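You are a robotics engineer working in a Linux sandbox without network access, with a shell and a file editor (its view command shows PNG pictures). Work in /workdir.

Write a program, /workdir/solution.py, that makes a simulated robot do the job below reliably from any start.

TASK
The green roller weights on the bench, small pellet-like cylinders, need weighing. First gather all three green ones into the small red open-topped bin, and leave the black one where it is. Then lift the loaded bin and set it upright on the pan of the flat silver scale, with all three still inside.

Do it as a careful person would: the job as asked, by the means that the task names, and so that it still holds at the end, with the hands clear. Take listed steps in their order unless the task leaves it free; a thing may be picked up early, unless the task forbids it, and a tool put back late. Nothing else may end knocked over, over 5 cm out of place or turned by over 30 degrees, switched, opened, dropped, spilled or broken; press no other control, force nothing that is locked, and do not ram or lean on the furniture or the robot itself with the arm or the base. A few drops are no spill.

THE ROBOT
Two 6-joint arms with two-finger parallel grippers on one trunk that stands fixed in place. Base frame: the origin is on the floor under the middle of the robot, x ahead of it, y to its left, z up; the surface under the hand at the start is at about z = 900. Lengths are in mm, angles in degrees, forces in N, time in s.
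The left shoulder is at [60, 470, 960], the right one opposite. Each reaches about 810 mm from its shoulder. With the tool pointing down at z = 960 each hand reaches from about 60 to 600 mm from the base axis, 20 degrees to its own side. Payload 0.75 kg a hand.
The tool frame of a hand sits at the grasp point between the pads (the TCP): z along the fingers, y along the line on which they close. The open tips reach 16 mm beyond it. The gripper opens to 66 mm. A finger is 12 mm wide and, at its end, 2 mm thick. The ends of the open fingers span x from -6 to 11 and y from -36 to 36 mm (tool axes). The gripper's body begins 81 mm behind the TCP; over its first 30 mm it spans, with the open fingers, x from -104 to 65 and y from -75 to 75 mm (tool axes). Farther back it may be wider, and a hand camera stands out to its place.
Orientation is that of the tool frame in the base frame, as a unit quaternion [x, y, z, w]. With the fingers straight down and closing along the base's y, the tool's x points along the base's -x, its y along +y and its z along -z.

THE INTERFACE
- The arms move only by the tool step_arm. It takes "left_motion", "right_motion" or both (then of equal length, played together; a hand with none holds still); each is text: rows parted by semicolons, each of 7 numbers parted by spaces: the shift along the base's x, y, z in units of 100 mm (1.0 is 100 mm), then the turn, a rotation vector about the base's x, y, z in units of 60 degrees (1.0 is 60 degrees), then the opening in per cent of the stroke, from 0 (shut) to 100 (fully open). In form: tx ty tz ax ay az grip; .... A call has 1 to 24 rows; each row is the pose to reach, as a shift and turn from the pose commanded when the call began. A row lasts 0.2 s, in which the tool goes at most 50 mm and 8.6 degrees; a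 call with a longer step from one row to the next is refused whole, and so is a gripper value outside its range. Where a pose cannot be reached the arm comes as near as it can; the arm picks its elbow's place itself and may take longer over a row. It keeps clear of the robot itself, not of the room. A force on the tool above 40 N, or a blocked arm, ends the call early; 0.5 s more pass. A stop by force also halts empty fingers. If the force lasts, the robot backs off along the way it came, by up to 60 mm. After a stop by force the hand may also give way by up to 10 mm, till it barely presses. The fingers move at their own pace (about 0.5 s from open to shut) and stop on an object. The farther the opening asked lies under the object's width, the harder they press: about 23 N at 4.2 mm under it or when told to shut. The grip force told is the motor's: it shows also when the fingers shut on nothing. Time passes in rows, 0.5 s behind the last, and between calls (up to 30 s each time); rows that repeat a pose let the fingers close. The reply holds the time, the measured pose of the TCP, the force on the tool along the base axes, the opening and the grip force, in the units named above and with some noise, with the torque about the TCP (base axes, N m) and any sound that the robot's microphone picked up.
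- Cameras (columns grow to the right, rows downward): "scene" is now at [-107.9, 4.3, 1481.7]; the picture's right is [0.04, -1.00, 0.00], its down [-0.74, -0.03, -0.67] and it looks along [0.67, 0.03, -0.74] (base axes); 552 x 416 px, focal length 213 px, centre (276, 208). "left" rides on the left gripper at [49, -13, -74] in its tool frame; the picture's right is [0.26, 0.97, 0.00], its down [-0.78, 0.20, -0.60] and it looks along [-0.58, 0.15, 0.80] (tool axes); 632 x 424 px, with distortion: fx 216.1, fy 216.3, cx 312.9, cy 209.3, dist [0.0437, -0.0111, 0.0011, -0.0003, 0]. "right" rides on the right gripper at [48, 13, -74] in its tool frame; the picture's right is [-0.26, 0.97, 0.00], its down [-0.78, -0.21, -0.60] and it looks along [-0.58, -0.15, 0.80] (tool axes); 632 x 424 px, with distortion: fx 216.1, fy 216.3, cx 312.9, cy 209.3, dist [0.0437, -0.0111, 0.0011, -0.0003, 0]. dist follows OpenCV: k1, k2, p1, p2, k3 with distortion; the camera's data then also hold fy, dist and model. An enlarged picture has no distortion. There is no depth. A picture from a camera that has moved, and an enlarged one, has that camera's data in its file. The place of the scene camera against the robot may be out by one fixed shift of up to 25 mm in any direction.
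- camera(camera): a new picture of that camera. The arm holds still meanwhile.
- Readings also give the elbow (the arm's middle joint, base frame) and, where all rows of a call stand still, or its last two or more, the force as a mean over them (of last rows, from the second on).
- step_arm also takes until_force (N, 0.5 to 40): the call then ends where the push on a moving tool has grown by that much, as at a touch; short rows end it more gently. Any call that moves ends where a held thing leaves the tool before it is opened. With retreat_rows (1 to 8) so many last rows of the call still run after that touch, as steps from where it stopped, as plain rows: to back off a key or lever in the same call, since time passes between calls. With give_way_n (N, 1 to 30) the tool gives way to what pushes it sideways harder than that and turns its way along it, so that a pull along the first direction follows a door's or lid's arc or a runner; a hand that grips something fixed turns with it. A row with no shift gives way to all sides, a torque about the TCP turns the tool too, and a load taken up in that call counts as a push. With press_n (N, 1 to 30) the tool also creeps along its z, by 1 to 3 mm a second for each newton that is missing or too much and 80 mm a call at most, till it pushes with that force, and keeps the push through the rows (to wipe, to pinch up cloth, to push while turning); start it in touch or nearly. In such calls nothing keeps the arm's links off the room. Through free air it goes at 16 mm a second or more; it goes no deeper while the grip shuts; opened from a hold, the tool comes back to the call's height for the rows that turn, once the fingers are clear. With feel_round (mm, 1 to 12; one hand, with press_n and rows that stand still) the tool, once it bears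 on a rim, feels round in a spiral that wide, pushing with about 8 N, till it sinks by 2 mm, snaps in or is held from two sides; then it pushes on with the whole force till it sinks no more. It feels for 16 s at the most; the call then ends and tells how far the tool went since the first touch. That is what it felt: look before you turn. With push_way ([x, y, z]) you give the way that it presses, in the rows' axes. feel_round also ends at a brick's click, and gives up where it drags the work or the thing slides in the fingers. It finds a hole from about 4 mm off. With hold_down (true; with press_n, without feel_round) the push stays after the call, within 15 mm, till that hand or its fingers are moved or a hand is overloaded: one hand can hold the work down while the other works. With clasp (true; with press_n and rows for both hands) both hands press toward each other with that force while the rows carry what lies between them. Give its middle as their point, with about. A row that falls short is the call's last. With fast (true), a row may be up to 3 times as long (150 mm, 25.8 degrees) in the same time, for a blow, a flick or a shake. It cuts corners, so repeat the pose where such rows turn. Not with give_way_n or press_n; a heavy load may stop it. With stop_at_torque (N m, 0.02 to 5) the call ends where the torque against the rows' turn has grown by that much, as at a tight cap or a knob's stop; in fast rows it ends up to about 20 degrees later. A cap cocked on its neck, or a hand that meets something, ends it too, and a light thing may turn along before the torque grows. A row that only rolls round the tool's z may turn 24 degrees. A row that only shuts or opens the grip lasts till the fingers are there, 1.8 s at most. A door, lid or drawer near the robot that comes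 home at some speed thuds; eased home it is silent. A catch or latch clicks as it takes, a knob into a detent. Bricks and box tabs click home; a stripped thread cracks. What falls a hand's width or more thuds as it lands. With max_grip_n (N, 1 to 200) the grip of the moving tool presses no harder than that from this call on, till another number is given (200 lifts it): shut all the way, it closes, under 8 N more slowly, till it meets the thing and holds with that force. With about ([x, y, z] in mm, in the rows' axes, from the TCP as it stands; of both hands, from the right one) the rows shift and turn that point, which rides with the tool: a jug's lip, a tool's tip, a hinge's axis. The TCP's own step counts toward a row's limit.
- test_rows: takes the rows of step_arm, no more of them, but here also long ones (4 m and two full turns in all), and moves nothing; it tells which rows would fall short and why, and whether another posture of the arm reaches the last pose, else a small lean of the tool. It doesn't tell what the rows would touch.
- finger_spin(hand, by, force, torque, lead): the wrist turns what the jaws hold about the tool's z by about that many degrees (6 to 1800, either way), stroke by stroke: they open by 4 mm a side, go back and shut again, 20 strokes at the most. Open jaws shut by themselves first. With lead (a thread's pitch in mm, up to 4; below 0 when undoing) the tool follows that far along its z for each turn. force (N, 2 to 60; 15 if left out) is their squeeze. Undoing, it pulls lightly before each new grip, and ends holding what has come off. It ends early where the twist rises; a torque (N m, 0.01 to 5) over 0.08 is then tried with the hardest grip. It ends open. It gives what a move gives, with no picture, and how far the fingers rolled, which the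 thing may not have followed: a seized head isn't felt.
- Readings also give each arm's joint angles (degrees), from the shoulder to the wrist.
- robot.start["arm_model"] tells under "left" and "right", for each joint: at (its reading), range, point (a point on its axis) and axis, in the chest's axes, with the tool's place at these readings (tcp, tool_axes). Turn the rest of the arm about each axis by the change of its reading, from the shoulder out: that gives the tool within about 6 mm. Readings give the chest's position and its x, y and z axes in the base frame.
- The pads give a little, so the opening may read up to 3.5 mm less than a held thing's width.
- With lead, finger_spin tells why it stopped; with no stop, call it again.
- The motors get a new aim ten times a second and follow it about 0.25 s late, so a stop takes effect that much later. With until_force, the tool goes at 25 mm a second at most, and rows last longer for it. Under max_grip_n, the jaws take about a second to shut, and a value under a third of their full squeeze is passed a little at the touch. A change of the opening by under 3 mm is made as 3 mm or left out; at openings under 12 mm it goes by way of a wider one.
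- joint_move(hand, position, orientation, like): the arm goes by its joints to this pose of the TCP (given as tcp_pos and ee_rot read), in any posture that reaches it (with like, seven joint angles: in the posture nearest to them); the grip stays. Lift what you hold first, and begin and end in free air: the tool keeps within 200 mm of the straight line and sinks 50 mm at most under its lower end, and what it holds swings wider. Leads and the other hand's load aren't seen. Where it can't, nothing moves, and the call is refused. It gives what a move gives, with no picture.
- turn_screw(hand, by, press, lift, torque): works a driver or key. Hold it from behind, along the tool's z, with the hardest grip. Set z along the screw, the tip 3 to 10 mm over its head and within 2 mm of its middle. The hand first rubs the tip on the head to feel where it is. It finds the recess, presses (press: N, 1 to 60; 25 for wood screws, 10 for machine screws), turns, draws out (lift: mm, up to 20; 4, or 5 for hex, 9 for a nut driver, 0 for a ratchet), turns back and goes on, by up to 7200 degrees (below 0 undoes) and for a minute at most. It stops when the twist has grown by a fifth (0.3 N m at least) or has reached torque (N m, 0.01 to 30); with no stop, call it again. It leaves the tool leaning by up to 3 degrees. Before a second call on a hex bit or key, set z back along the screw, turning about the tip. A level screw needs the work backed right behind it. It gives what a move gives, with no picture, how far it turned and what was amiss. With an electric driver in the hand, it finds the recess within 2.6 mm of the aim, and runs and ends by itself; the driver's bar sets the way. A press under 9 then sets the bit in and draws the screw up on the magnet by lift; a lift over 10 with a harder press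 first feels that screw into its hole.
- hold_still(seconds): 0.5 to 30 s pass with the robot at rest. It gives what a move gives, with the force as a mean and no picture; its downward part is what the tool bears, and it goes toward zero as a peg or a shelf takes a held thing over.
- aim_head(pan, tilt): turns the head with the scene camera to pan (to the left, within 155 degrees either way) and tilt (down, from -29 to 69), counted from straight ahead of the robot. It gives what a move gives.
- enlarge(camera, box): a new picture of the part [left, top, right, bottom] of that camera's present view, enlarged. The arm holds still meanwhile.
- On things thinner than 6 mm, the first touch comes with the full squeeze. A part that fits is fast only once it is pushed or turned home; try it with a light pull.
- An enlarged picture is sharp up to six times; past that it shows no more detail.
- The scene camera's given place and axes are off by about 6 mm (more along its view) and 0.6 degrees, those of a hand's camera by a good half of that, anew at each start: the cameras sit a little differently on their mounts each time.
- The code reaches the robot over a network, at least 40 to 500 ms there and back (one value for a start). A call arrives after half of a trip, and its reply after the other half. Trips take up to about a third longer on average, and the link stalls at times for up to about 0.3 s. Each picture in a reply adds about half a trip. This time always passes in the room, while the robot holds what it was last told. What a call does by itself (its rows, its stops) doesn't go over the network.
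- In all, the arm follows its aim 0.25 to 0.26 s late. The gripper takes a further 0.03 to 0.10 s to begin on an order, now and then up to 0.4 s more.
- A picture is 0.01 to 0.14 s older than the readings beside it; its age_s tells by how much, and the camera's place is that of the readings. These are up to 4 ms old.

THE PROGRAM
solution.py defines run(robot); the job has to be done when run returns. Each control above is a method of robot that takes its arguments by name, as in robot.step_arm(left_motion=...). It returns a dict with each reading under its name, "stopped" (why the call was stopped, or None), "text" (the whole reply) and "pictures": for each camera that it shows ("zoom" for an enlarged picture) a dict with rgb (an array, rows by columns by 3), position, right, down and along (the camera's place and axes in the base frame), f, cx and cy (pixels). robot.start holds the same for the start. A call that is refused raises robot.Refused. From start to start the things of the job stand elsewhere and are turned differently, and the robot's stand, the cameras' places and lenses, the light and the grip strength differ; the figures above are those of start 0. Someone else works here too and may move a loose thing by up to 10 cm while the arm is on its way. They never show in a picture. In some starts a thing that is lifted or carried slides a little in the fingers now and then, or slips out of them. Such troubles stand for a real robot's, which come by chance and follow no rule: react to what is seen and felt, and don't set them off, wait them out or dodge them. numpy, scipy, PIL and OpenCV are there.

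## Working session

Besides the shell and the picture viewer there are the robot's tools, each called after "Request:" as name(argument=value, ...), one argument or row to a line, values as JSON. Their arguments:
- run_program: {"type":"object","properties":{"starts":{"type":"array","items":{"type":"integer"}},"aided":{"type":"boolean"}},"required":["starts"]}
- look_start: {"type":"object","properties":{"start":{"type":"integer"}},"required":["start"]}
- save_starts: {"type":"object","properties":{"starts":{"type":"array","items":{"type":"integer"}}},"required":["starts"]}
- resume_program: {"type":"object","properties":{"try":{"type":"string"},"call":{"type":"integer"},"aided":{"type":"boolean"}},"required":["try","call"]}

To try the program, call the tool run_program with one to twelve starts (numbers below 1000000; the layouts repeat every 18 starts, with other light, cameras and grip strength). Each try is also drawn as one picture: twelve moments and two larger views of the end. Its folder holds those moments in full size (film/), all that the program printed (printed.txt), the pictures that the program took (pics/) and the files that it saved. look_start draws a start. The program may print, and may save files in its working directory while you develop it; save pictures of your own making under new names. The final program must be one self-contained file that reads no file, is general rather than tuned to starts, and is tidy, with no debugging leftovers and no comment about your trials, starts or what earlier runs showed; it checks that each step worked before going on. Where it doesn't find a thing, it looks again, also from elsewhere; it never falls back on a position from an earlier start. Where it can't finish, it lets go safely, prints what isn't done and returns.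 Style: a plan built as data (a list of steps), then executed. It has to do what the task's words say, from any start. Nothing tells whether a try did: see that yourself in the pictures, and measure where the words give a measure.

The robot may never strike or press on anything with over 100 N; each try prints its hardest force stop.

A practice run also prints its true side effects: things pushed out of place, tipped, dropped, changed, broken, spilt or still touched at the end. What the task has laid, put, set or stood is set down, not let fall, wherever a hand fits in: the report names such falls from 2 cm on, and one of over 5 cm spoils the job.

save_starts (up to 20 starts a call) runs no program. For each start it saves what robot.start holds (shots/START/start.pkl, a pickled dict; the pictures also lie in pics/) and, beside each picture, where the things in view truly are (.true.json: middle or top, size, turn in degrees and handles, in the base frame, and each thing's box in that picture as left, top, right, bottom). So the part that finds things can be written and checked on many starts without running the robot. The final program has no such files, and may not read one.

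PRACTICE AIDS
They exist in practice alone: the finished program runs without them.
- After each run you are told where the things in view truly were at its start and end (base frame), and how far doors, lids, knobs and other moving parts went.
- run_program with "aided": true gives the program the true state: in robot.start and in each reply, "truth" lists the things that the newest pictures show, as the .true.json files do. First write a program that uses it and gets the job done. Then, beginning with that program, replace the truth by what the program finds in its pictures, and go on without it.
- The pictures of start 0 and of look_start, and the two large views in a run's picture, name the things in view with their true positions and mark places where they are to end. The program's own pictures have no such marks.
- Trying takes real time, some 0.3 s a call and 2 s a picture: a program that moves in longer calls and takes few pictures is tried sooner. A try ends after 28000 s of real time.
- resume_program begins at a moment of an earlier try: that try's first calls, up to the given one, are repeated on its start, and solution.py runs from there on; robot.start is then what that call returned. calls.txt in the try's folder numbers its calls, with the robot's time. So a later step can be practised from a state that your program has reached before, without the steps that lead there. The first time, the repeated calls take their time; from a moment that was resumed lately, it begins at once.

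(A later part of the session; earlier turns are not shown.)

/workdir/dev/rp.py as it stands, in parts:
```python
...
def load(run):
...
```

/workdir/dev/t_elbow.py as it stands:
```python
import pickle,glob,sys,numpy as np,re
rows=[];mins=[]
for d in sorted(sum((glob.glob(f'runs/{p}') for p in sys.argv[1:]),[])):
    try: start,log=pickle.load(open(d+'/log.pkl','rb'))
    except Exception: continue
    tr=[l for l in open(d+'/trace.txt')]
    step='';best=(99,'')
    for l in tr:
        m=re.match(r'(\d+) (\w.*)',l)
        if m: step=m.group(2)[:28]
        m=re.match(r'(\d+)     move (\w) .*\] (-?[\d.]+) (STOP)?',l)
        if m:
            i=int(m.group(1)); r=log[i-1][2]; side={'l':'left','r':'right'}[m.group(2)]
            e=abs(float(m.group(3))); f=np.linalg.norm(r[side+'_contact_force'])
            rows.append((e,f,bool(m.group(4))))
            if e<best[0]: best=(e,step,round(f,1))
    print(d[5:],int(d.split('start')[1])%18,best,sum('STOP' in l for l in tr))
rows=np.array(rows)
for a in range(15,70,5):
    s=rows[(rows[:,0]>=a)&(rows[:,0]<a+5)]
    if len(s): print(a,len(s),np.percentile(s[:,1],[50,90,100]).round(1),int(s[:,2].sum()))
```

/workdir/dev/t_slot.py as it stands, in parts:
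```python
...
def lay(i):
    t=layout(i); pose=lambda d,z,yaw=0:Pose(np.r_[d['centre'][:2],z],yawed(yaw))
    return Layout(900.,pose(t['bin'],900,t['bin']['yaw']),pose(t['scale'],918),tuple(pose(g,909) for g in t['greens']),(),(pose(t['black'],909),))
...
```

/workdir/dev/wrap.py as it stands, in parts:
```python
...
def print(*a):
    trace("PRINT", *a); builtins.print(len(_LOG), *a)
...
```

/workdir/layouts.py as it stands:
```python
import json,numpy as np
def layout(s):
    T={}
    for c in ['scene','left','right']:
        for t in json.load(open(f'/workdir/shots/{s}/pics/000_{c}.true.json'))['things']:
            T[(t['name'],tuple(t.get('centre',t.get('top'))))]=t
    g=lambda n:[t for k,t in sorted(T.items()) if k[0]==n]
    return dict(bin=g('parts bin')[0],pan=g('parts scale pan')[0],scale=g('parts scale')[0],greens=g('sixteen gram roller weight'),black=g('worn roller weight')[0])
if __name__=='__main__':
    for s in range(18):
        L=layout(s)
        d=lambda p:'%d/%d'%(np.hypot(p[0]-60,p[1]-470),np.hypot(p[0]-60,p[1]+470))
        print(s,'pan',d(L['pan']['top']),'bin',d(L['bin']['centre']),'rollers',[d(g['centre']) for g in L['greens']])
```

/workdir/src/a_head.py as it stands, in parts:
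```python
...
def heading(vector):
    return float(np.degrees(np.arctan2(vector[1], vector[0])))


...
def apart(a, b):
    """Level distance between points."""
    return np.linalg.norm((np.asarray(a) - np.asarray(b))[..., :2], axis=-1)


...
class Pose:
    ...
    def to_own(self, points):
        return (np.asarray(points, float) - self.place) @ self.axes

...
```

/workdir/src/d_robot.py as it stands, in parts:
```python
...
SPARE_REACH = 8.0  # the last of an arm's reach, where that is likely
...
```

Request:
run_program(
  starts=[90,91,92,93,94,95,96,97,98],
)

```text
start 90: the program ran to its end; ended at 387 s after 189 calls; force stops 0; side effects: none; picture: runs/012_start90/film.png
truly, at the start (base frame, mm): sixteen gram roller weight middle [452.0, -115.0, 909.0], turned 143.0 degrees; parts bin middle [468.0, 72.0, 926.0], turned -91.0 degrees; sixteen gram roller weight middle [365.0, -4.0, 909.0], turned -86.0 degrees; sixteen gram roller weight middle [501.0, -87.0, 909.0], turned 48.0 degrees; parts scale pan top [428.0, 260.0, 918.0], turned -90.0 degrees; parts scale tare button middle [324.0, 205.0, 919.0], slid to -0.0 (shut 0.0, open 2.0); worn roller weight middle [340.0, 110.0, 909.0], turned 90.0 degrees; parts scale middle [410.0, 260.0, 909.0], turned -90.0 degrees; test plug lead middle [606.0, 117.0, 910.0]; test plug middle [630.0, 210.0, 942.0], turned 90.0 degrees; cloth middle [384.0, -454.0, 905.0], its own corners [[425.0, -503.0, 901.0], [428.0, -497.0, 902.0], [431.0, -493.0, 903.0], [424.0, -497.0, 906.0]], 29% lying open
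truly, at the end (base frame, mm): sixteen gram roller weight middle [434.0, 274.0, 930.0], turned 129.0 degrees; parts bin middle [429.0, 260.0, 944.0], turned -91.0 degrees; sixteen gram roller weight middle [426.0, 234.0, 930.0], turned -118.0 degrees; sixteen gram roller weight middle [401.0, 261.0, 930.0], turned 109.0 degrees; parts scale pan top [428.0, 260.0, 918.0], turned -90.0 degrees; cloth middle [384.0, -454.0, 905.0], its own corners [[425.0, -503.0, 901.0], [428.0, -497.0, 902.0], [431.0, -493.0, 903.0], [424.0, -497.0, 906.0]], 29% lying open; parts scale middle [410.0, 260.0, 909.0], turned -90.0 degrees; flat lead battery middle [420.0, 600.0, 959.0], turned -90.0 degrees; worn roller weight middle [340.0, 110.0, 909.0], turned 90.0 degrees; soldering iron lead middle [511.0, -578.0, 906.0]; charging plug lead middle [604.0, 438.0, 910.0]; test plug middle [630.0, 210.0, 942.0], turned 90.0 degrees; charging plug middle [630.0, 530.0, 942.0], turned 90.0 degrees
truly, parts that move: parts scale tare button slides from 0 (shut) to 2 (open) mm: -0 at the start, -0 to -0 on the way, -0 at the end; load key slides from 0 (shut) to 4 (open) mm: -0 at the start, -0 to -0 on the way, -0 at the end; injector fuel head turns from 0 (shut) to 85 (open) degrees: 85 at the start, 85 to 85 on the way, 85 at the end; injector test key slides from 0 (shut) to 4 (open) mm: -0 at the start, -0 to -0 on the way, -0 at the end; charger mode dial turns from 0 (shut) to 120 (open) degrees: 0 at the start, 0 to 0 on the way, 0 at the end
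189 Done: the bin stands on the pan with the three green rollers.

start 91: the program ran to its end; ended at 402 s after 211 calls; force stops 0; side effects: none; picture: runs/012_start91/film.png
truly, at the start (base frame, mm): sixteen gram roller weight middle [575.0, -68.0, 909.0], turned 59.0 degrees; parts bin middle [466.0, 38.0, 926.0], turned 166.0 degrees; sixteen gram roller weight middle [373.0, -151.0, 909.0], turned 179.0 degrees; sixteen gram roller weight middle [505.0, -153.0, 909.0], turned 81.0 degrees; parts scale pan top [428.0, 210.0, 918.0], turned -90.0 degrees; parts scale tare button middle [324.0, 155.0, 919.0], slid to -0.0 (shut 0.0, open 2.0); worn roller weight middle [340.0, 60.0, 909.0], turned 90.0 degrees; parts scale middle [410.0, 210.0, 909.0], turned -90.0 degrees; test plug lead middle [606.0, 67.0, 910.0]; test plug middle [630.0, 160.0, 942.0], turned 90.0 degrees
truly, at the end (base frame, mm): sixteen gram roller weight middle [411.0, 221.0, 930.0], turned 136.0 degrees; parts bin middle [431.0, 207.0, 944.0], turned 178.0 degrees; sixteen gram roller weight middle [453.0, 217.0, 930.0], turned -110.0 degrees; sixteen gram roller weight middle [439.0, 184.0, 930.0], turned 86.0 degrees; parts scale pan top [428.0, 210.0, 918.0], turned -90.0 degrees; flat lead battery middle [420.0, 550.0, 959.0], turned -90.0 degrees; cloth middle [384.0, -504.0, 905.0], its own corners [[425.0, -553.0, 901.0], [428.0, -547.0, 902.0], [431.0, -543.0, 903.0], [424.0, -547.0, 906.0]], 29% lying open; parts scale middle [410.0, 210.0, 909.0], turned -90.0 degrees; charging plug lead middle [604.0, 388.0, 910.0]; worn roller weight middle [340.0, 60.0, 909.0], turned 90.0 degrees; charging plug middle [630.0, 480.0, 942.0], turned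 90.0 degrees; soldering iron lead middle [511.0, -628.0, 906.0]; charger mode dial middle [690.0, 430.0, 969.0], turned to 0.0 degrees (shut 0.0, open 120.0); test plug middle [630.0, 160.0, 942.0], turned 90.0 degrees
truly, parts that move: parts scale tare button slides from 0 (shut) to 2 (open) mm: -0 at the start, -0 to -0 on the way, -0 at the end; charger mode dial turns from 0 (shut) to 120 (open) degrees: 0 at the start, 0 to 0 on the way, 0 at the end; load key slides from 0 (shut) to 4 (open) mm: -0 at the start, -0 to -0 on the way, -0 at the end; injector fuel head turns from 0 (shut) to 85 (open) degrees: 85 at the start, 85 to 85 on the way, 85 at the end; injector test key slides from 0 (shut) to 4 (open) mm: -0 at the start, -0 to -0 on the way, -0 at the end
211 Done: the bin stands on the pan with the three green rollers.

start 92: the program ran to its end; ended at 333 s after 167 calls; force stops 0; side effects: none; picture: runs/012_start92/film.png
truly, at the start (base frame, mm): sixteen gram roller weight middle [453.0, -49.0, 909.0], turned 90.0 degrees; parts bin middle [458.0, 53.0, 926.0], turned -23.0 degrees; sixteen gram roller weight middle [364.0, -64.0, 909.0], turned 91.0 degrees; sixteen gram roller weight middle [329.0, 70.0, 909.0], turned 4.0 degrees; parts scale pan top [428.0, 310.0, 918.0], turned -90.0 degrees; worn roller weight middle [340.0, 160.0, 909.0], turned 90.0 degrees; parts scale tare button middle [324.0, 255.0, 919.0], slid to -0.0 (shut 0.0, open 2.0); parts scale middle [410.0, 310.0, 909.0], turned -90.0 degrees; cloth middle [384.0, -404.0, 905.0], its own corners [[425.0, -453.0, 901.0], [428.0, -447.0, 902.0], [431.0, -443.0, 903.0], [424.0, -447.0, 906.0]], 29% lying open; test plug lead middle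 [606.0, 167.0, 910.0]; test plug middle [630.0, 260.0, 942.0], turned 90.0 degrees
truly, at the end (base frame, mm): sixteen gram roller weight middle [449.0, 279.0, 930.0], turned 117.0 degrees; parts bin middle [429.0, 309.0, 944.0], turned -1.0 degrees; sixteen gram roller weight middle [423.0, 293.0, 930.0], turned 151.0 degrees; sixteen gram roller weight middle [448.0, 316.0, 930.0], turned 75.0 degrees; parts scale pan top [428.0, 310.0, 918.0], turned -90.0 degrees; parts scale tare button middle [324.0, 255.0, 919.0], slid to -0.0 (shut 0.0, open 2.0); cloth middle [384.0, -404.0, 905.0], its own corners [[425.0, -453.0, 901.0], [428.0, -447.0, 902.0], [431.0, -443.0, 903.0], [424.0, -447.0, 906.0]], 29% lying open; parts scale middle [410.0, 310.0, 909.0], turned -90.0 degrees; worn roller weight middle [340.0, 160.0, 909.0], turned 90.0 degrees; flat lead battery middle [420.0, 650.0, 959.0], turned -90.0 degrees; soldering iron lead middle [511.0, -528.0, 906.0]; charging plug lead middle [604.0, 488.0, 910.0]; test plug middle [630.0, 260.0, 942.0], turned 90.0 degrees; soldering iron middle [597.0, -644.0, 940.0], turned -90.0 degrees; test plug lead middle [606.0, 167.0, 910.0]
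truly, parts that move: parts scale tare button slides from 0 (shut) to 2 (open) mm: -0 at the start, -0 to -0 on the way, -0 at the end; load key slides from 0 (shut) to 4 (open) mm: -0 at the start, -0 to -0 on the way, -0 at the end; injector fuel head turns from 0 (shut) to 85 (open) degrees: 85 at the start, 85 to 85 on the way, 85 at the end; injector test key slides from 0 (shut) to 4 (open) mm: -0 at the start, -0 to -0 on the way, -0 at the end; charger mode dial turns from 0 (shut) to 120 (open) degrees: 0 at the start, 0 to 0 on the way, 0 at the end
167 Done: the bin stands on the pan with the three green rollers.

start 93: the program ran to its end; ended at 332 s after 190 calls; force stops 0; side effects: none; picture: runs/012_start93/film.png
truly, at the start (base frame, mm): sixteen gram roller weight middle [495.0, -129.0, 909.0], turned 51.0 degrees; parts bin middle [546.0, 45.0, 926.0], turned 162.0 degrees; sixteen gram roller weight middle [431.0, -105.0, 909.0], turned 120.0 degrees; sixteen gram roller weight middle [442.0, -199.0, 909.0], turned -39.0 degrees; parts scale pan top [528.0, 210.0, 918.0], turned -90.0 degrees; parts scale tare button middle [424.0, 155.0, 919.0], slid to -0.0 (shut 0.0, open 2.0); worn roller weight middle [440.0, 60.0, 909.0], turned 90.0 degrees; parts scale middle [510.0, 210.0, 909.0], turned -90.0 degrees; cloth middle [484.0, -504.0, 905.0], its own corners [[525.0, -553.0, 901.0], [528.0, -547.0, 902.0], [531.0, -543.0, 903.0], [524.0, -547.0, 906.0]], 29% lying open
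truly, at the end (base frame, mm): sixteen gram roller weight middle [562.0, 232.0, 930.0], turned 94.0 degrees; parts bin middle [529.0, 208.0, 944.0], turned 179.0 degrees; sixteen gram roller weight middle [543.0, 196.0, 930.0], turned 147.0 degrees; sixteen gram roller weight middle [533.0, 222.0, 932.0], turned 85.0 degrees; parts scale pan top [528.0, 210.0, 918.0], turned -90.0 degrees; cloth middle [484.0, -504.0, 905.0], its own corners [[525.0, -553.0, 901.0], [528.0, -547.0, 902.0], [531.0, -543.0, 903.0], [524.0, -547.0, 906.0]], 29% lying open; flat lead battery middle [520.0, 550.0, 959.0], turned -90.0 degrees; parts scale middle [510.0, 210.0, 909.0], turned -90.0 degrees; worn roller weight middle [440.0, 60.0, 909.0], turned 90.0 degrees
truly, parts that move: parts scale tare button slides from 0 (shut) to 2 (open) mm: -0 at the start, -0 to -0 on the way, -0 at the end; load key slides from 0 (shut) to 4 (open) mm: -0 at the start, -0 to -0 on the way, -0 at the end; charger mode dial turns from 0 (shut) to 120 (open) degrees: 0 at the start, 0 to 0 on the way, 0 at the end; injector fuel head turns from 0 (shut) to 85 (open) degrees: 85 at the start, 85 to 85 on the way, 85 at the end; injector test key slides from 0 (shut) to 4 (open) mm: -0 at the start, -0 to -0 on the way, -0 at the end
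190 Done: the bin stands on the pan with the three green rollers.

start 94: the program ran to its end; ended at 284 s after 165 calls; force stops 0; side effects: none; picture: runs/012_start94/film.png
truly, at the start (base frame, mm): sixteen gram roller weight middle [413.0, -124.0, 909.0], turned 179.0 degrees; parts bin middle [441.0, 107.0, 926.0], turned 100.0 degrees; sixteen gram roller weight middle [331.0, 62.0, 909.0], turned -43.0 degrees; sixteen gram roller weight middle [325.0, 1.0, 909.0], turned 26.0 degrees; parts scale pan top [428.0, 310.0, 918.0], turned -90.0 degrees; parts scale tare button middle [324.0, 255.0, 919.0], slid to -0.0 (shut 0.0, open 2.0); worn roller weight middle [340.0, 160.0, 909.0], turned 90.0 degrees; cloth middle [384.0, -404.0, 905.0], its own corners [[425.0, -453.0, 901.0], [428.0, -447.0, 902.0], [431.0, -443.0, 903.0], [424.0, -447.0, 906.0]], 29% lying open; parts scale middle [410.0, 310.0, 909.0], turned -90.0 degrees; soldering iron lead middle [511.0, -528.0, 906.0]; soldering iron middle [597.0, -644.0, 940.0], turned -90.0 degrees; test plug lead middle [606.0, 167.0, 910.0]; test plug middle [630.0, 260.0, 942.0], turned 90.0 degrees
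truly, at the end (base frame, mm): sixteen gram roller weight middle [450.0, 332.0, 930.0], turned 138.0 degrees; parts bin middle [429.0, 310.0, 944.0], turned 89.0 degrees; sixteen gram roller weight middle [447.0, 303.0, 930.0], turned -47.0 degrees; sixteen gram roller weight middle [411.0, 312.0, 930.0], turned 85.0 degrees; parts scale pan top [428.0, 310.0, 918.0], turned -90.0 degrees; parts scale tare button middle [324.0, 255.0, 919.0], slid to -0.0 (shut 0.0, open 2.0); cloth middle [384.0, -404.0, 905.0], its own corners [[425.0, -453.0, 901.0], [428.0, -447.0, 902.0], [431.0, -443.0, 903.0], [424.0, -447.0, 906.0]], 29% lying open; parts scale middle [410.0, 310.0, 909.0], turned -90.0 degrees; worn roller weight middle [340.0, 160.0, 909.0], turned 90.0 degrees; flat lead battery middle [420.0, 650.0, 959.0], turned -90.0 degrees; soldering iron lead middle [511.0, -528.0, 906.0]; charging plug lead middle [604.0, 488.0, 910.0]; test plug middle [630.0, 260.0, 942.0], turned 90.0 degrees; soldering iron middle [597.0, -644.0, 940.0], turned -90.0 degrees
truly, parts that move: parts scale tare button slides from 0 (shut) to 2 (open) mm: -0 at the start, -0 to -0 on the way, -0 at the end; load key slides from 0 (shut) to 4 (open) mm: -0 at the start, -0 to -0 on the way, -0 at the end; injector fuel head turns from 0 (shut) to 85 (open) degrees: 85 at the start, 85 to 85 on the way, 85 at the end; injector test key slides from 0 (shut) to 4 (open) mm: -0 at the start, -0 to -0 on the way, -0 at the end; charger mode dial turns from 0 (shut) to 120 (open) degrees: 0 at the start, 0 to 0 on the way, 0 at the end
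165 Done: the bin stands on the pan with the three green rollers.

start 95: the program ran to its end; ended at 240 s after 136 calls; force stops 0; side effects: none; picture: runs/012_start95/film.png
truly, at the start (base frame, mm): sixteen gram roller weight middle [501.0, -35.0, 909.0], turned -76.0 degrees; parts bin middle [438.0, 209.0, 926.0], turned 0.0 degrees; sixteen gram roller weight middle [420.0, 22.0, 909.0], turned 89.0 degrees; sixteen gram roller weight middle [459.0, 2.0, 909.0], turned 105.0 degrees; parts scale pan top [428.0, 360.0, 918.0], turned -90.0 degrees; parts scale tare button middle [324.0, 305.0, 919.0], slid to -0.0 (shut 0.0, open 2.0); parts scale middle [410.0, 360.0, 909.0], turned -90.0 degrees; worn roller weight middle [340.0, 210.0, 909.0], turned 90.0 degrees; cloth middle [384.0, -354.0, 905.0], its own corners [[425.0, -403.0, 901.0], [428.0, -397.0, 902.0], [431.0, -393.0, 903.0], [424.0, -397.0, 906.0]], 29% lying open; soldering iron lead middle [511.0, -478.0, 906.0]; test plug middle [630.0, 310.0, 942.0], turned 90.0 degrees; test plug lead middle [606.0, 217.0, 910.0]; soldering iron middle [597.0, -594.0, 940.0], turned -90.0 degrees; charging plug lead middle [604.0, 538.0, 910.0]; load key middle [701.0, 300.0, 934.0], slid to -0.0 (shut 0.0, open 4.0); flat lead battery middle [420.0, 700.0, 959.0], turned -90.0 degrees
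truly, at the end (base frame, mm): sixteen gram roller weight middle [421.0, 399.0, 930.0], turned -114.0 degrees; parts bin middle [427.0, 361.0, 944.0], turned 3.0 degrees; sixteen gram roller weight middle [447.0, 359.0, 930.0], turned 138.0 degrees; sixteen gram roller weight middle [414.0, 348.0, 930.0], turned 153.0 degrees; parts scale pan top [428.0, 360.0, 918.0], turned -90.0 degrees; parts scale middle [410.0, 360.0, 909.0], turned -90.0 degrees; cloth middle [384.0, -354.0, 905.0], its own corners [[425.0, -403.0, 901.0], [428.0, -397.0, 902.0], [431.0, -393.0, 903.0], [424.0, -397.0, 906.0]], 29% lying open; worn roller weight middle [340.0, 210.0, 909.0], turned 90.0 degrees; soldering iron lead middle [511.0, -478.0, 906.0]; flat lead battery middle [420.0, 700.0, 959.0], turned -90.0 degrees; test plug middle [630.0, 310.0, 942.0], turned 90.0 degrees; soldering iron middle [597.0, -594.0, 940.0], turned -90.0 degrees; test plug lead middle [606.0, 217.0, 910.0]; charging plug lead middle [604.0, 538.0, 910.0]
truly, parts that move: parts scale tare button slides from 0 (shut) to 2 (open) mm: -0 at the start, -0 to -0 on the way, -0 at the end; load key slides from 0 (shut) to 4 (open) mm: -0 at the start, -0 to -0 on the way, -0 at the end; injector fuel head turns from 0 (shut) to 85 (open) degrees: 85 at the start, 85 to 85 on the way, 85 at the end; charger mode dial turns from 0 (shut) to 120 (open) degrees: 0 at the start, 0 to 0 on the way, 0 at the end; injector test key slides from 0 (shut) to 4 (open) mm: -0 at the start, -0 to -0 on the way, -0 at the end
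136 Done: the bin stands on the pan with the three green rollers.

start 96: the program ran to its end; ended at 247 s after 144 calls; force stops 0; side effects: none; picture: runs/012_start96/film.png
truly, at the start (base frame, mm): sixteen gram roller weight middle [436.0, -181.0, 909.0], turned 39.0 degrees; parts bin middle [481.0, -20.0, 926.0], turned -101.0 degrees; sixteen gram roller weight middle [380.0, -54.0, 909.0], turned 49.0 degrees; sixteen gram roller weight middle [552.0, -152.0, 909.0], turned 75.0 degrees; parts scale pan top [478.0, 160.0, 918.0], turned -90.0 degrees; parts scale tare button middle [374.0, 105.0, 919.0], slid to -0.0 (shut 0.0, open 2.0); worn roller weight middle [390.0, 10.0, 909.0], turned 90.0 degrees; parts scale middle [460.0, 160.0, 909.0], turned -90.0 degrees
truly, at the end (base frame, mm): sixteen gram roller weight middle [478.0, 166.0, 932.0], turned 130.0 degrees; parts bin middle [482.0, 159.0, 944.0], turned -91.0 degrees; sixteen gram roller weight middle [467.0, 186.0, 930.0], turned 85.0 degrees; sixteen gram roller weight middle [512.0, 171.0, 930.0], turned 65.0 degrees; parts scale pan top [478.0, 160.0, 918.0], turned -90.0 degrees; flat lead battery middle [470.0, 500.0, 959.0], turned -90.0 degrees; cloth middle [434.0, -554.0, 905.0], its own corners [[475.0, -603.0, 901.0], [478.0, -597.0, 902.0], [481.0, -593.0, 903.0], [474.0, -597.0, 906.0]], 29% lying open; parts scale middle [460.0, 160.0, 909.0], turned -90.0 degrees; charging plug lead middle [654.0, 338.0, 910.0]; worn roller weight middle [390.0, 10.0, 909.0], turned 90.0 degrees
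truly, parts that move: parts scale tare button slides from 0 (shut) to 2 (open) mm: -0 at the start, -0 to -0 on the way, -0 at the end; load key slides from 0 (shut) to 4 (open) mm: -0 at the start, -0 to -0 on the way, -0 at the end; injector fuel head turns from 0 (shut) to 85 (open) degrees: 85 at the start, 85 to 85 on the way, 85 at the end; injector test key slides from 0 (shut) to 4 (open) mm: -0 at the start, -0 to -0 on the way, -0 at the end; charger mode dial turns from 0 (shut) to 120 (open) degrees: 0 at the start, 0 to 0 on the way, 0 at the end
144 Done: the bin stands on the pan with the three green rollers.

start 97: the program ran to its end; ended at 307 s after 180 calls; force stops 0; side effects: none; picture: runs/012_start97/film.png
truly, at the start (base frame, mm): sixteen gram roller weight middle [544.0, -53.0, 909.0], turned -21.0 degrees; parts bin middle [651.0, -174.0, 926.0], turned 112.0 degrees; sixteen gram roller weight middle [479.0, -79.0, 909.0], turned -89.0 degrees; sixteen gram roller weight middle [430.0, -163.0, 909.0], turned -109.0 degrees; parts scale pan top [528.0, 110.0, 918.0], turned -90.0 degrees; flat lead battery middle [520.0, 450.0, 959.0], turned -90.0 degrees; worn roller weight middle [440.0, -40.0, 909.0], turned 90.0 degrees; parts scale tare button middle [424.0, 55.0, 919.0], slid to -0.0 (shut 0.0, open 2.0); first aid cabinet door middle [401.0, 656.0, 1530.0], turned to 0.0 degrees (shut 0.0, open 105.0)
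truly, at the end (base frame, mm): sixteen gram roller weight middle [527.0, 94.0, 930.0], turned 25.0 degrees; parts bin middle [537.0, 109.0, 944.0], turned 178.0 degrees; sixteen gram roller weight middle [557.0, 110.0, 930.0], turned -59.0 degrees; sixteen gram roller weight middle [524.0, 130.0, 930.0], turned -43.0 degrees; parts scale pan top [528.0, 110.0, 918.0], turned -90.0 degrees; flat lead battery middle [520.0, 450.0, 959.0], turned -90.0 degrees; cloth middle [484.0, -604.0, 905.0], its own corners [[525.0, -653.0, 901.0], [528.0, -647.0, 902.0], [531.0, -643.0, 903.0], [524.0, -647.0, 906.0]], 29% lying open; parts scale middle [510.0, 110.0, 909.0], turned -90.0 degrees; worn roller weight middle [440.0, -40.0, 909.0], turned 90.0 degrees
truly, parts that move: parts scale tare button slides from 0 (shut) to 2 (open) mm: -0 at the start, -0 to -0 on the way, -0 at the end; first aid cabinet door turns from 0 (shut) to 105 (open) degrees: 0 at the start, 0 to 0 on the way, 0 at the end; injector test key slides from 0 (shut) to 4 (open) mm: -0 at the start, -0 to -0 on the way, -0 at the end; injector fuel head turns from 0 (shut) to 85 (open) degrees: 85 at the start, 85 to 85 on the way, 85 at the end; springs drawer slides from 0 (shut) to 115 (open) mm: -0 at the start, -0 to -0 on the way, -0 at the end; load key slides from 0 (shut) to 4 (open) mm: -0 at the start, -0 to -0 on the way, -0 at the end; charger mode dial turns from 0 (shut) to 120 (open) degrees: 0 at the start, 0 to 0 on the way, 0 at the end; oil seals drawer slides from 0 (shut) to 115 (open) mm: 0 at the start, 0 to 0 on the way, 0 at the end
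180 Done: the bin stands on the pan with the three green rollers.

start 98: the program ran to its end; ended at 378 s after 185 calls; force stops 0; side effects: none; picture: runs/012_start98/film.png
truly, at the start (base frame, mm): sixteen gram roller weight middle [510.0, -197.0, 909.0], turned -114.0 degrees; parts bin middle [450.0, 42.0, 926.0], turned 118.0 degrees; sixteen gram roller weight middle [308.0, -103.0, 909.0], turned -32.0 degrees; sixteen gram roller weight middle [349.0, -199.0, 909.0], turned 114.0 degrees; parts scale pan top [428.0, 210.0, 918.0], turned -90.0 degrees; worn roller weight middle [340.0, 60.0, 909.0], turned 90.0 degrees; parts scale tare button middle [324.0, 155.0, 919.0], slid to -0.0 (shut 0.0, open 2.0); parts scale middle [410.0, 210.0, 909.0], turned -90.0 degrees; test plug lead middle [606.0, 67.0, 910.0]; test plug middle [630.0, 160.0, 942.0], turned 90.0 degrees; cloth middle [384.0, -504.0, 905.0], its own corners [[426.0, -553.0, 901.0], [428.0, -546.0, 902.0], [431.0, -543.0, 903.0], [425.0, -546.0, 906.0]], 29% lying open
truly, at the end (base frame, mm): sixteen gram roller weight middle [424.0, 241.0, 930.0], turned -125.0 degrees; parts bin middle [432.0, 216.0, 944.0], turned 92.0 degrees; sixteen gram roller weight middle [428.0, 193.0, 930.0], turned -63.0 degrees; sixteen gram roller weight middle [447.0, 216.0, 930.0], turned 85.0 degrees; parts scale pan top [428.0, 210.0, 918.0], turned -90.0 degrees; cloth middle [384.0, -504.0, 905.0], its own corners [[426.0, -553.0, 901.0], [428.0, -546.0, 902.0], [431.0, -543.0, 903.0], [425.0, -546.0, 906.0]], 29% lying open; flat lead battery middle [420.0, 550.0, 959.0], turned -90.0 degrees; parts scale middle [410.0, 210.0, 909.0], turned -90.0 degrees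; worn roller weight middle [340.0, 60.0, 909.0], turned 90.0 degrees; charging plug lead middle [604.0, 388.0, 910.0]; charging plug middle [630.0, 480.0, 942.0], turned 90.0 degrees; soldering iron lead middle [511.0, -627.0, 906.0]; charger mode dial middle [690.0, 430.0, 969.0], turned to 0.0 degrees (shut 0.0, open 120.0)
truly, parts that move: parts scale tare button slides from 0 (shut) to 2 (open) mm: -0 at the start, -0 to -0 on the way, -0 at the end; charger mode dial turns from 0 (shut) to 120 (open) degrees: 0 at the start, 0 to 0 on the way, 0 at the end; load key slides from 0 (shut) to 4 (open) mm: -0 at the start, -0 to -0 on the way, -0 at the end; injector fuel head turns from 0 (shut) to 85 (open) degrees: 85 at the start, 85 to 85 on the way, 85 at the end; injector test key slides from 0 (shut) to 4 (open) mm: -0 at the start, -0 to -0 on the way, -0 at the end
185 Done: the bin stands on the pan with the three green rollers.
```

```bash
cd /workdir && for s in 93 96; do echo == $s; grep -h "  slot\|hand greens\|held bin\|  grip \|gripped\|seat" runs/012_start$s/trace.txt | cut -c1-190; done; python3 dev/t_elbow.py '012*'
```

```text
== 93
0   seat left [-4.5 1.4 -0.14] 0.93
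0   seat right [-0.17 -1.8 0.03] 0.93
38   hand greens ([432.8 -106.5 906.7] 0.80 False False)
47   gripped 21.60 [5.2 -0.00 12.2]
49   slot 2.04 [-16.0 14.0 13.4] 30.00 7.13
63   hand greens ([556.7 31.8 911.0] 0.61 False True)
73   gripped 21.30 [5.2 0.00 11.5]
94   gripped 21.80 [4.4 -0.00 12.0]
96   slot 1.07 [-4.0 -26.0 20.8] 35.00 9.85
111   hand greens ([557.5 72.3 909.4] 0.56 False True) ([557.3 31.6 909.4] 0.62 False True)
121   gripped 21.30 [3.6 -0.00 11.7]
141   gripped 21.30 [4.3 0.00 12.5]
143   slot 0.60 [-32.0 -22.0 28.7] 40.00 14.94
156   hand greens ([584.5 62.0 910.0] 0.72 False True) ([558.2 74.1 912.5] 0.27 True True) ([556.8 31.5 910.0] 0.62 False True)
156   grip 6.34 [0.00 51.0 27.0] 40.00
163   gripped 2.10
165   held bin [546.9 47.4 942.8] [-0.07 0.03 1.4] 0.61 26.09 0.88
167   held bin [538.5 103.2 943.9] [0.51 -0.11 0.35] 0.42 25.04 0.88
169   held bin [530.8 158.3 944.0] [-0.93 0.09 1.0] 0.45 25.70 0.92
171   held bin [527.4 214.6 944.5] [-1.2 -0.01 0.69] 0.91 25.36 0.96
175   held bin [525.1 214.0 924.7] [-1.2 -0.01 0.40] 0.88 25.08 0.95
183   hand greens ([531.6 226.2 929.6] 0.68 True True) ([560.6 238.0 927.1] 0.70 False True) ([542.0 201.3 927.1] 0.68 False True)
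189   hand greens ([531.8 226.3 928.5] 0.69 True True) ([562.0 237.4 926.0] 0.74 False True) ([542.6 200.2 926.0] 0.70 False True)
== 96
0   seat left [2.0 4.2 -7.4] 0.96
0   seat right [0.46 -2.0 0.47] 1.00
37   hand greens ([559.0 -157.4 906.9] 0.88 False False)
46   gripped 21.30 [5.7 0.00 11.7]
48   slot 4.77 [-28.0 -14.0 12.1] 25.00 0.33
60   hand greens ([558.8 -157.5 906.9] 0.87 False False) ([476.0 4.6 908.4] 0.66 False True)
69   gripped 21.30 [4.4 0.00 12.4]
71   slot 2.51 [-4.0 2.0 12.0] 25.00 0.17
86   hand greens ([558.8 -157.4 906.9] 0.84 False False) ([487.6 -24.2 908.3] 0.65 False True) ([475.7 4.3 908.3] 0.66 False True)
95   gripped 21.30 [4.6 0.00 12.2]
97   slot 1.30 [-16.0 30.0 20.8] 35.00 9.61
109   hand greens ([517.9 -17.2 908.1] 0.69 False True) ([491.3 -33.8 910.6] 0.43 True True) ([475.7 5.3 908.1] 0.65 False True)
109   grip 4.90 [-48.5 18.0 14.0] 35.00
117   gripped 1.80
119   held bin [484.8 -23.9 941.2] [-0.00 0.00 -2.2] 0.40 36.73 0.96
121   held bin [482.4 36.4 945.7] [0.22 -0.02 -2.1] 0.38 36.79 0.97
123   held bin [482.6 96.3 940.3] [-0.14 0.00 -5.3] 0.36 33.61 0.97
125   held bin [482.1 155.7 944.3] [-0.23 0.02 -5.1] 0.14 33.79 0.97
128   held bin [481.7 156.7 927.3] [-0.21 0.01 -4.7] 0.15 34.15 0.97
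137   hand greens ([471.1 183.0 927.1] 0.89 False True) ([481.9 162.7 929.6] 0.68 True True) ([516.1 167.8 927.1] 0.67 False True)
143   hand greens ([471.0 183.9 927.1] 0.84 False True) ([482.0 163.1 929.6] 0.66 True True) ([515.6 168.8 927.1] 0.63 False True)
012_start90 0 (34.55, 'pick up a far roller', np.float64(9.1)) 0
012_start91 1 (34.06, 'calibrated [-2.6 5.6 -9.7] [', np.float64(29.6)) 0
012_start92 2 (33.82, 'take stock', np.float64(31.5)) 0
012_start93 3 (32.55, 'pick up a roller', np.float64(25.3)) 0
012_start94 4 (34.11, 'take stock', np.float64(34.0)) 0
012_start95 5 (35.54, 'pick up a roller', np.float64(31.7)) 0
012_start96 6 (33.79, 'set it on the pan', np.float64(31.1)) 0
012_start97 7 (32.86, 'set it down nearer', np.float64(21.0)) 0
012_start98 8 (28.26, 'set it into the bin', np.float64(31.8)) 0
25 2 [31.7 31.8 31.8] 0
30 29 [24.4 31.2 34. ] 0
35 122 [25.1 31.3 34.5] 0
40 100 [21.8 27.9 34.2] 0
45 92 [19.2 26.  28.6] 0
50 84 [13.7 23.4 27.2] 0
55 53 [ 9.7 23.1 27.1] 0
60 85 [14.5 22.7 24.6] 0
65 56 [15.4 22.  24.7] 0
```

View /workdir/runs/012_start96/film.png

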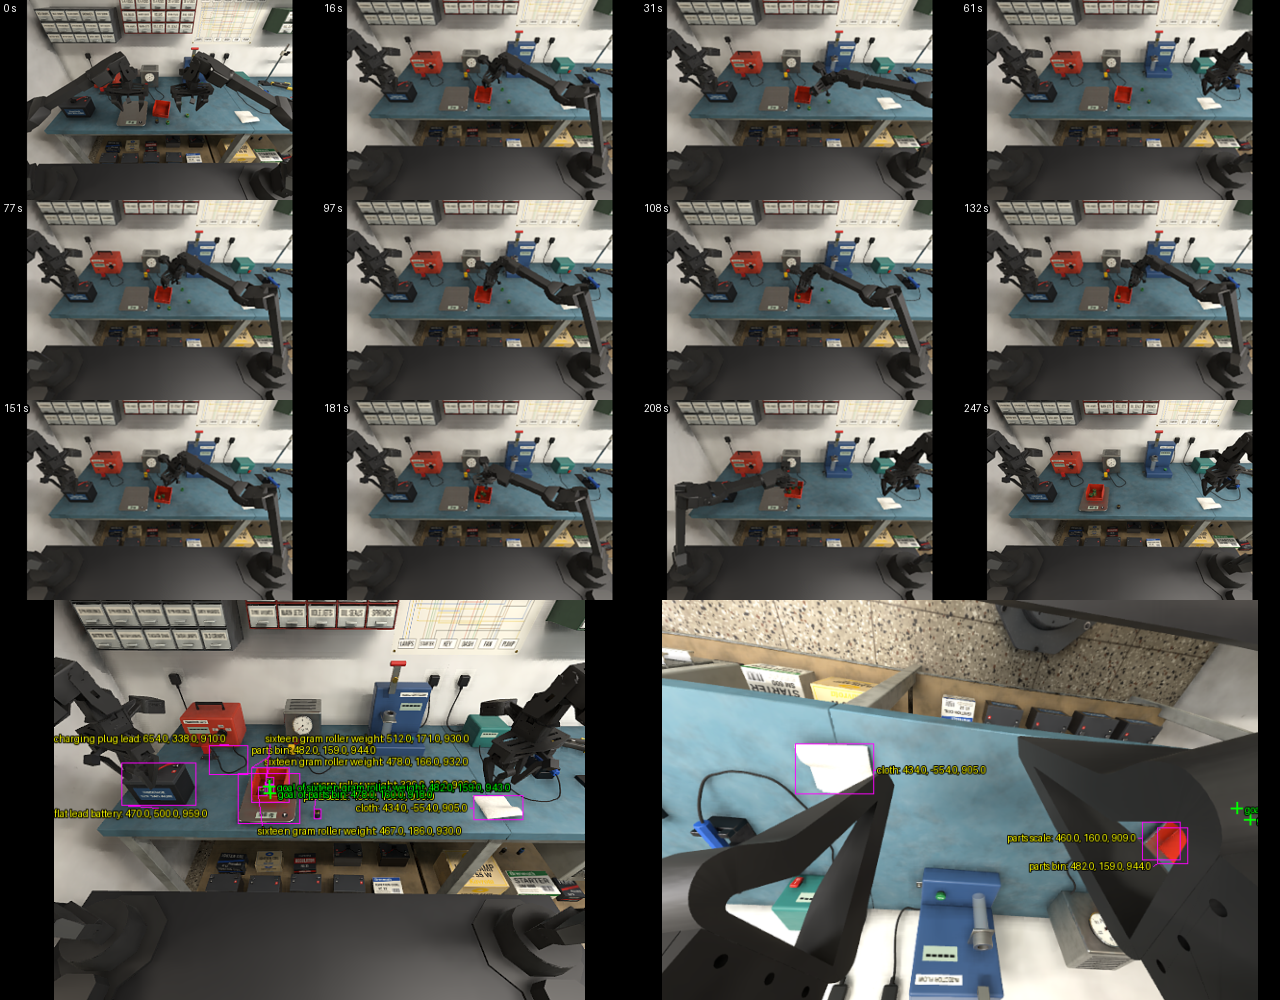

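```bash
cd /workdir && awk '$1>=97 && $1<=109' runs/012_start96/trace.txt | cut -c1-170; awk '$1>=143 && $1<=156' runs/012_start93/trace.txt | cut -c1-170; python3 - <<'E'
import sys; sys.path.insert(0,'dev')
from rp import *
for run,a,b in (('012_start96',97,110),('012_start93',143,157)):
    s,log,names=load(run); print([i for i in names if a<=i<=b])
E
```

```text
97     move r [543.6 -164.4 1002.9] [1.3 -0.19 0.50] [0.06 -0.33 -0.09] [2.4 0.00] -55.84 
97 set it into the bin
97   slot 1.30 [-16.0 30.0 20.8] 35.00 9.61
98     move r [467.5 -32.8 1002.9] [-0.30 -2.2 -0.53] [-0.14 0.37 -0.01] [0.00 0.60] -54.43 
99   hand bin right [467.0 -34.7 1002.6] [485.2 -25.7 899.2] [-1.1 -0.97 2.8] [-0.07 1.4 -0.13] 0.98
100     move r [479.0 -29.2 986.7] [-1.5 0.89 0.64] [-0.08 -0.21 0.10] [0.00 0.60] -52.87 
101     move r [479.0 -29.2 986.7] [-0.28 0.17 -1.2] [-0.04 0.14 -0.09] [0.00 0.60] -52.69 
102   hand bin right [478.3 -28.9 985.4] [484.8 -25.9 899.3] [-0.48 -0.16 0.07] [-0.50 0.67 -0.09] 0.98
103     move r [497.9 -22.4 957.3] [-0.28 -0.78 -0.97] [-0.18 0.17 -0.01] [0.00 0.60] -49.83 
104     move r [514.1 -16.6 931.7] [-0.21 -0.23 0.10] [0.10 -0.04 -0.04] [0.00 0.60] -46.56 
106     move r [515.1 -15.9 982.5] [0.84 0.85 0.81] [0.27 -0.19 -0.20] [2.7 0.60] -38.51 
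107     move r [502.7 -19.9 1002.9] [1.3 -1.0 0.39] [0.03 -0.15 -0.01] [2.7 0.00] -41.21 
108     move r [460.7 -51.1 1030.2] [-1.8 0.93 0.45] [-0.01 0.09 0.13] [0.00 0.60] -38.10 
109   hand bin right [458.9 -50.3 1031.0] [486.4 -24.5 896.1] [1.6 1.4 -3.2] [0.17 -2.2 0.13] 0.97
109   hand greens ([517.9 -17.2 908.1] 0.69 False True) ([491.3 -33.8 910.6] 0.43 True True) ([475.7 5.3 908.1] 0.65 False True)
109 lift the bin
109   grip 4.90 [-48.5 18.0 14.0] 35.00
143     move l [422.4 22.2 1002.7] [0.33 0.64 -0.48] [-0.10 -0.11 -0.03] [2.4 0.00] -54.35 
143 set it into the bin
143   slot 0.60 [-32.0 -22.0 28.7] 40.00 14.94
144     move l [535.1 90.5 1002.7] [0.34 -1.6 -2.9] [0.20 0.27 -0.37] [0.00 0.00] -61.44 
145   hand bin left [535.4 89.1 999.4] [547.4 46.7 898.2] [-0.03 -0.91 0.78] [-0.25 -0.56 1.6] 0.96
146     move l [543.7 83.3 989.8] [0.79 2.6 -0.18] [0.03 -0.19 0.36] [0.00 0.60] -60.04 
147     move l [543.7 83.3 989.6] [1.2 0.09 1.5] [-0.14 -0.14 0.21] [0.00 0.60] -59.25 
148   hand bin left [544.6 83.2 990.6] [547.0 46.0 898.2] [-0.46 -0.76 -0.00] [-0.31 -0.91 0.66] 0.96
149     move l [562.8 70.9 962.2] [-2.1 -2.3 -0.73] [-0.09 0.31 -0.71] [0.00 0.60] -54.40 
150     move l [562.8 70.9 961.5] [0.12 -0.60 0.71] [-0.07 -0.15 0.23] [0.00 0.60] -54.39 
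151     move l [579.5 61.2 938.2] [-0.44 0.65 -1.1] [0.09 -0.01 0.25] [0.00 0.60] -49.59 
153     move l [579.2 61.7 987.2] [1.8 0.31 6.0] [-0.22 -0.65 0.20] [2.8 0.60] -42.25 
154     move l [574.0 66.1 1002.7] [0.52 0.33 1.5] [-0.06 0.02 -0.12] [2.7 0.00] -44.17 
155     move l [512.1 76.3 1025.6] [-0.21 1.3 2.6] [-0.21 -0.19 0.36] [2.6 0.60] -39.11 
156   hand bin left [511.7 77.6 1028.0] [547.2 47.6 898.0] [0.29 1.6 -0.22] [-0.55 -0.62 -2.4] 0.97
156   hand greens ([584.5 62.0 910.0] 0.72 False True) ([558.2 74.1 912.5] 0.27 True True) ([556.8 31.5 910.0] 0.62 False True)
156 lift the bin
156   grip 6.34 [0.00 51.0 27.0] 40.00
[99, 102, 109]
[145, 148, 156]
```

```bash
cd /workdir && python3 dev/rp.py m1.png 2 1.0 012_start96:102,109 012_start93:148,156
```

```text
(no output)
```

View /workdir/m1.png

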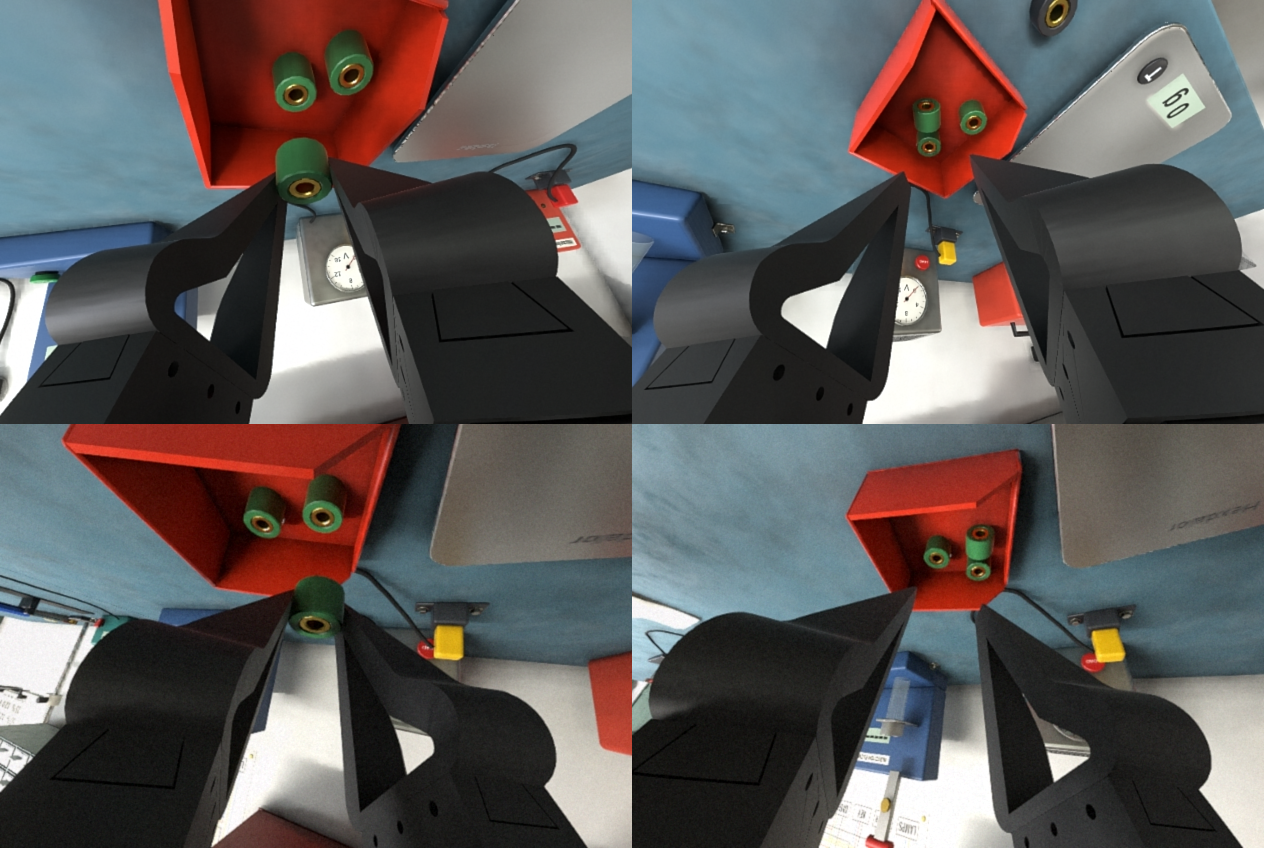

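```bash
cd /workdir
cp -r src bak/src5; python3 - <<'E'
import sys; sys.path.insert(0,'dev')
from t_slot import *
for i in range(18):
    L=lay(i); s=L.scale.place
    P(i,s[:2],'bin',(L.bin.place-s)[:2].round(),round(heading(L.bin.axes[:,0])),'rollers',*[(r.place-s)[:2].round() for r in L.loose],'gap',round(min(np.max(abs(L.bin.to_own(r.place)[:2])-[50,52.5]) for r in L.loose+L.others)),round(min(apart(a.place,b.place) for a,b in itertools.combinations(L.loose+L.others,2))))
E
```

```text
0 [410. 260.] bin [  58. -188.] -91 rollers [ -45. -264.] [  42. -375.] [  91. -347.] gap 49 56
1 [410. 210.] bin [  56. -172.] 166 rollers [ -37. -361.] [  95. -363.] [ 165. -278.] gap 78 110
2 [410. 310.] bin [  48. -257.] -23 rollers [ -81. -240.] [ -46. -374.] [  43. -359.] gap 43 90
3 [510. 210.] bin [  36. -165.] 162 rollers [ -79. -315.] [ -68. -409.] [ -15. -339.] gap 55 68
4 [410. 310.] bin [  31. -203.] 100 rollers [ -85. -309.] [ -79. -248.] [   3. -434.] gap 38 61
5 [410. 360.] bin [  28. -151.] 0 rollers [  10. -338.] [  49. -358.] [  91. -395.] gap 48 44
6 [460. 160.] bin [  21. -180.] -101 rollers [ -80. -214.] [ -24. -341.] [  92. -312.] gap 40 65
7 [510. 110.] bin [ 141. -284.] 112 rollers [ -80. -273.] [ -31. -189.] [  34. -163.] gap 102 55
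8 [410. 210.] bin [  40. -168.] 118 rollers [-102. -313.] [ -61. -409.] [ 100. -407.] gap 36 104
9 [460. 160.] bin [  55. -273.] 0 rollers [ -76. -267.] [ -65. -211.] [ 153. -315.] gap 48 57
10 [410. 310.] bin [  28. -176.] 55 rollers [ -98. -419.] [ -60. -301.] [ 129. -367.] gap 43 124
11 [460. 360.] bin [  89. -282.] -43 rollers [-108. -294.] [ -62. -246.] [ -53. -288.] gap 50 43
12 [410. 260.] bin [  53. -172.] -104 rollers [ -22. -333.] [ -22. -287.] [  22. -382.] gap 72 46
13 [410. 210.] bin [  66. -296.] -114 rollers [-101. -204.] [ -71. -289.] [ 169. -313.] gap 49 62
14 [460. 310.] bin [  40. -174.] -142 rollers [ -72. -238.] [   6. -414.] [  53. -366.] gap 34 67
15 [410. 310.] bin [  62. -217.] -166 rollers [ -79. -229.] [  16. -322.] [ 100. -318.] gap 38 80
16 [460. 260.] bin [  51. -170.] -160 rollers [-108. -251.] [ -57. -326.] [   7. -385.] gap 57 87
17 [460. 160.] bin [  18. -173.] 8 rollers [ -63. -351.] [  -9. -338.] [  99. -312.] gap 34 56
```

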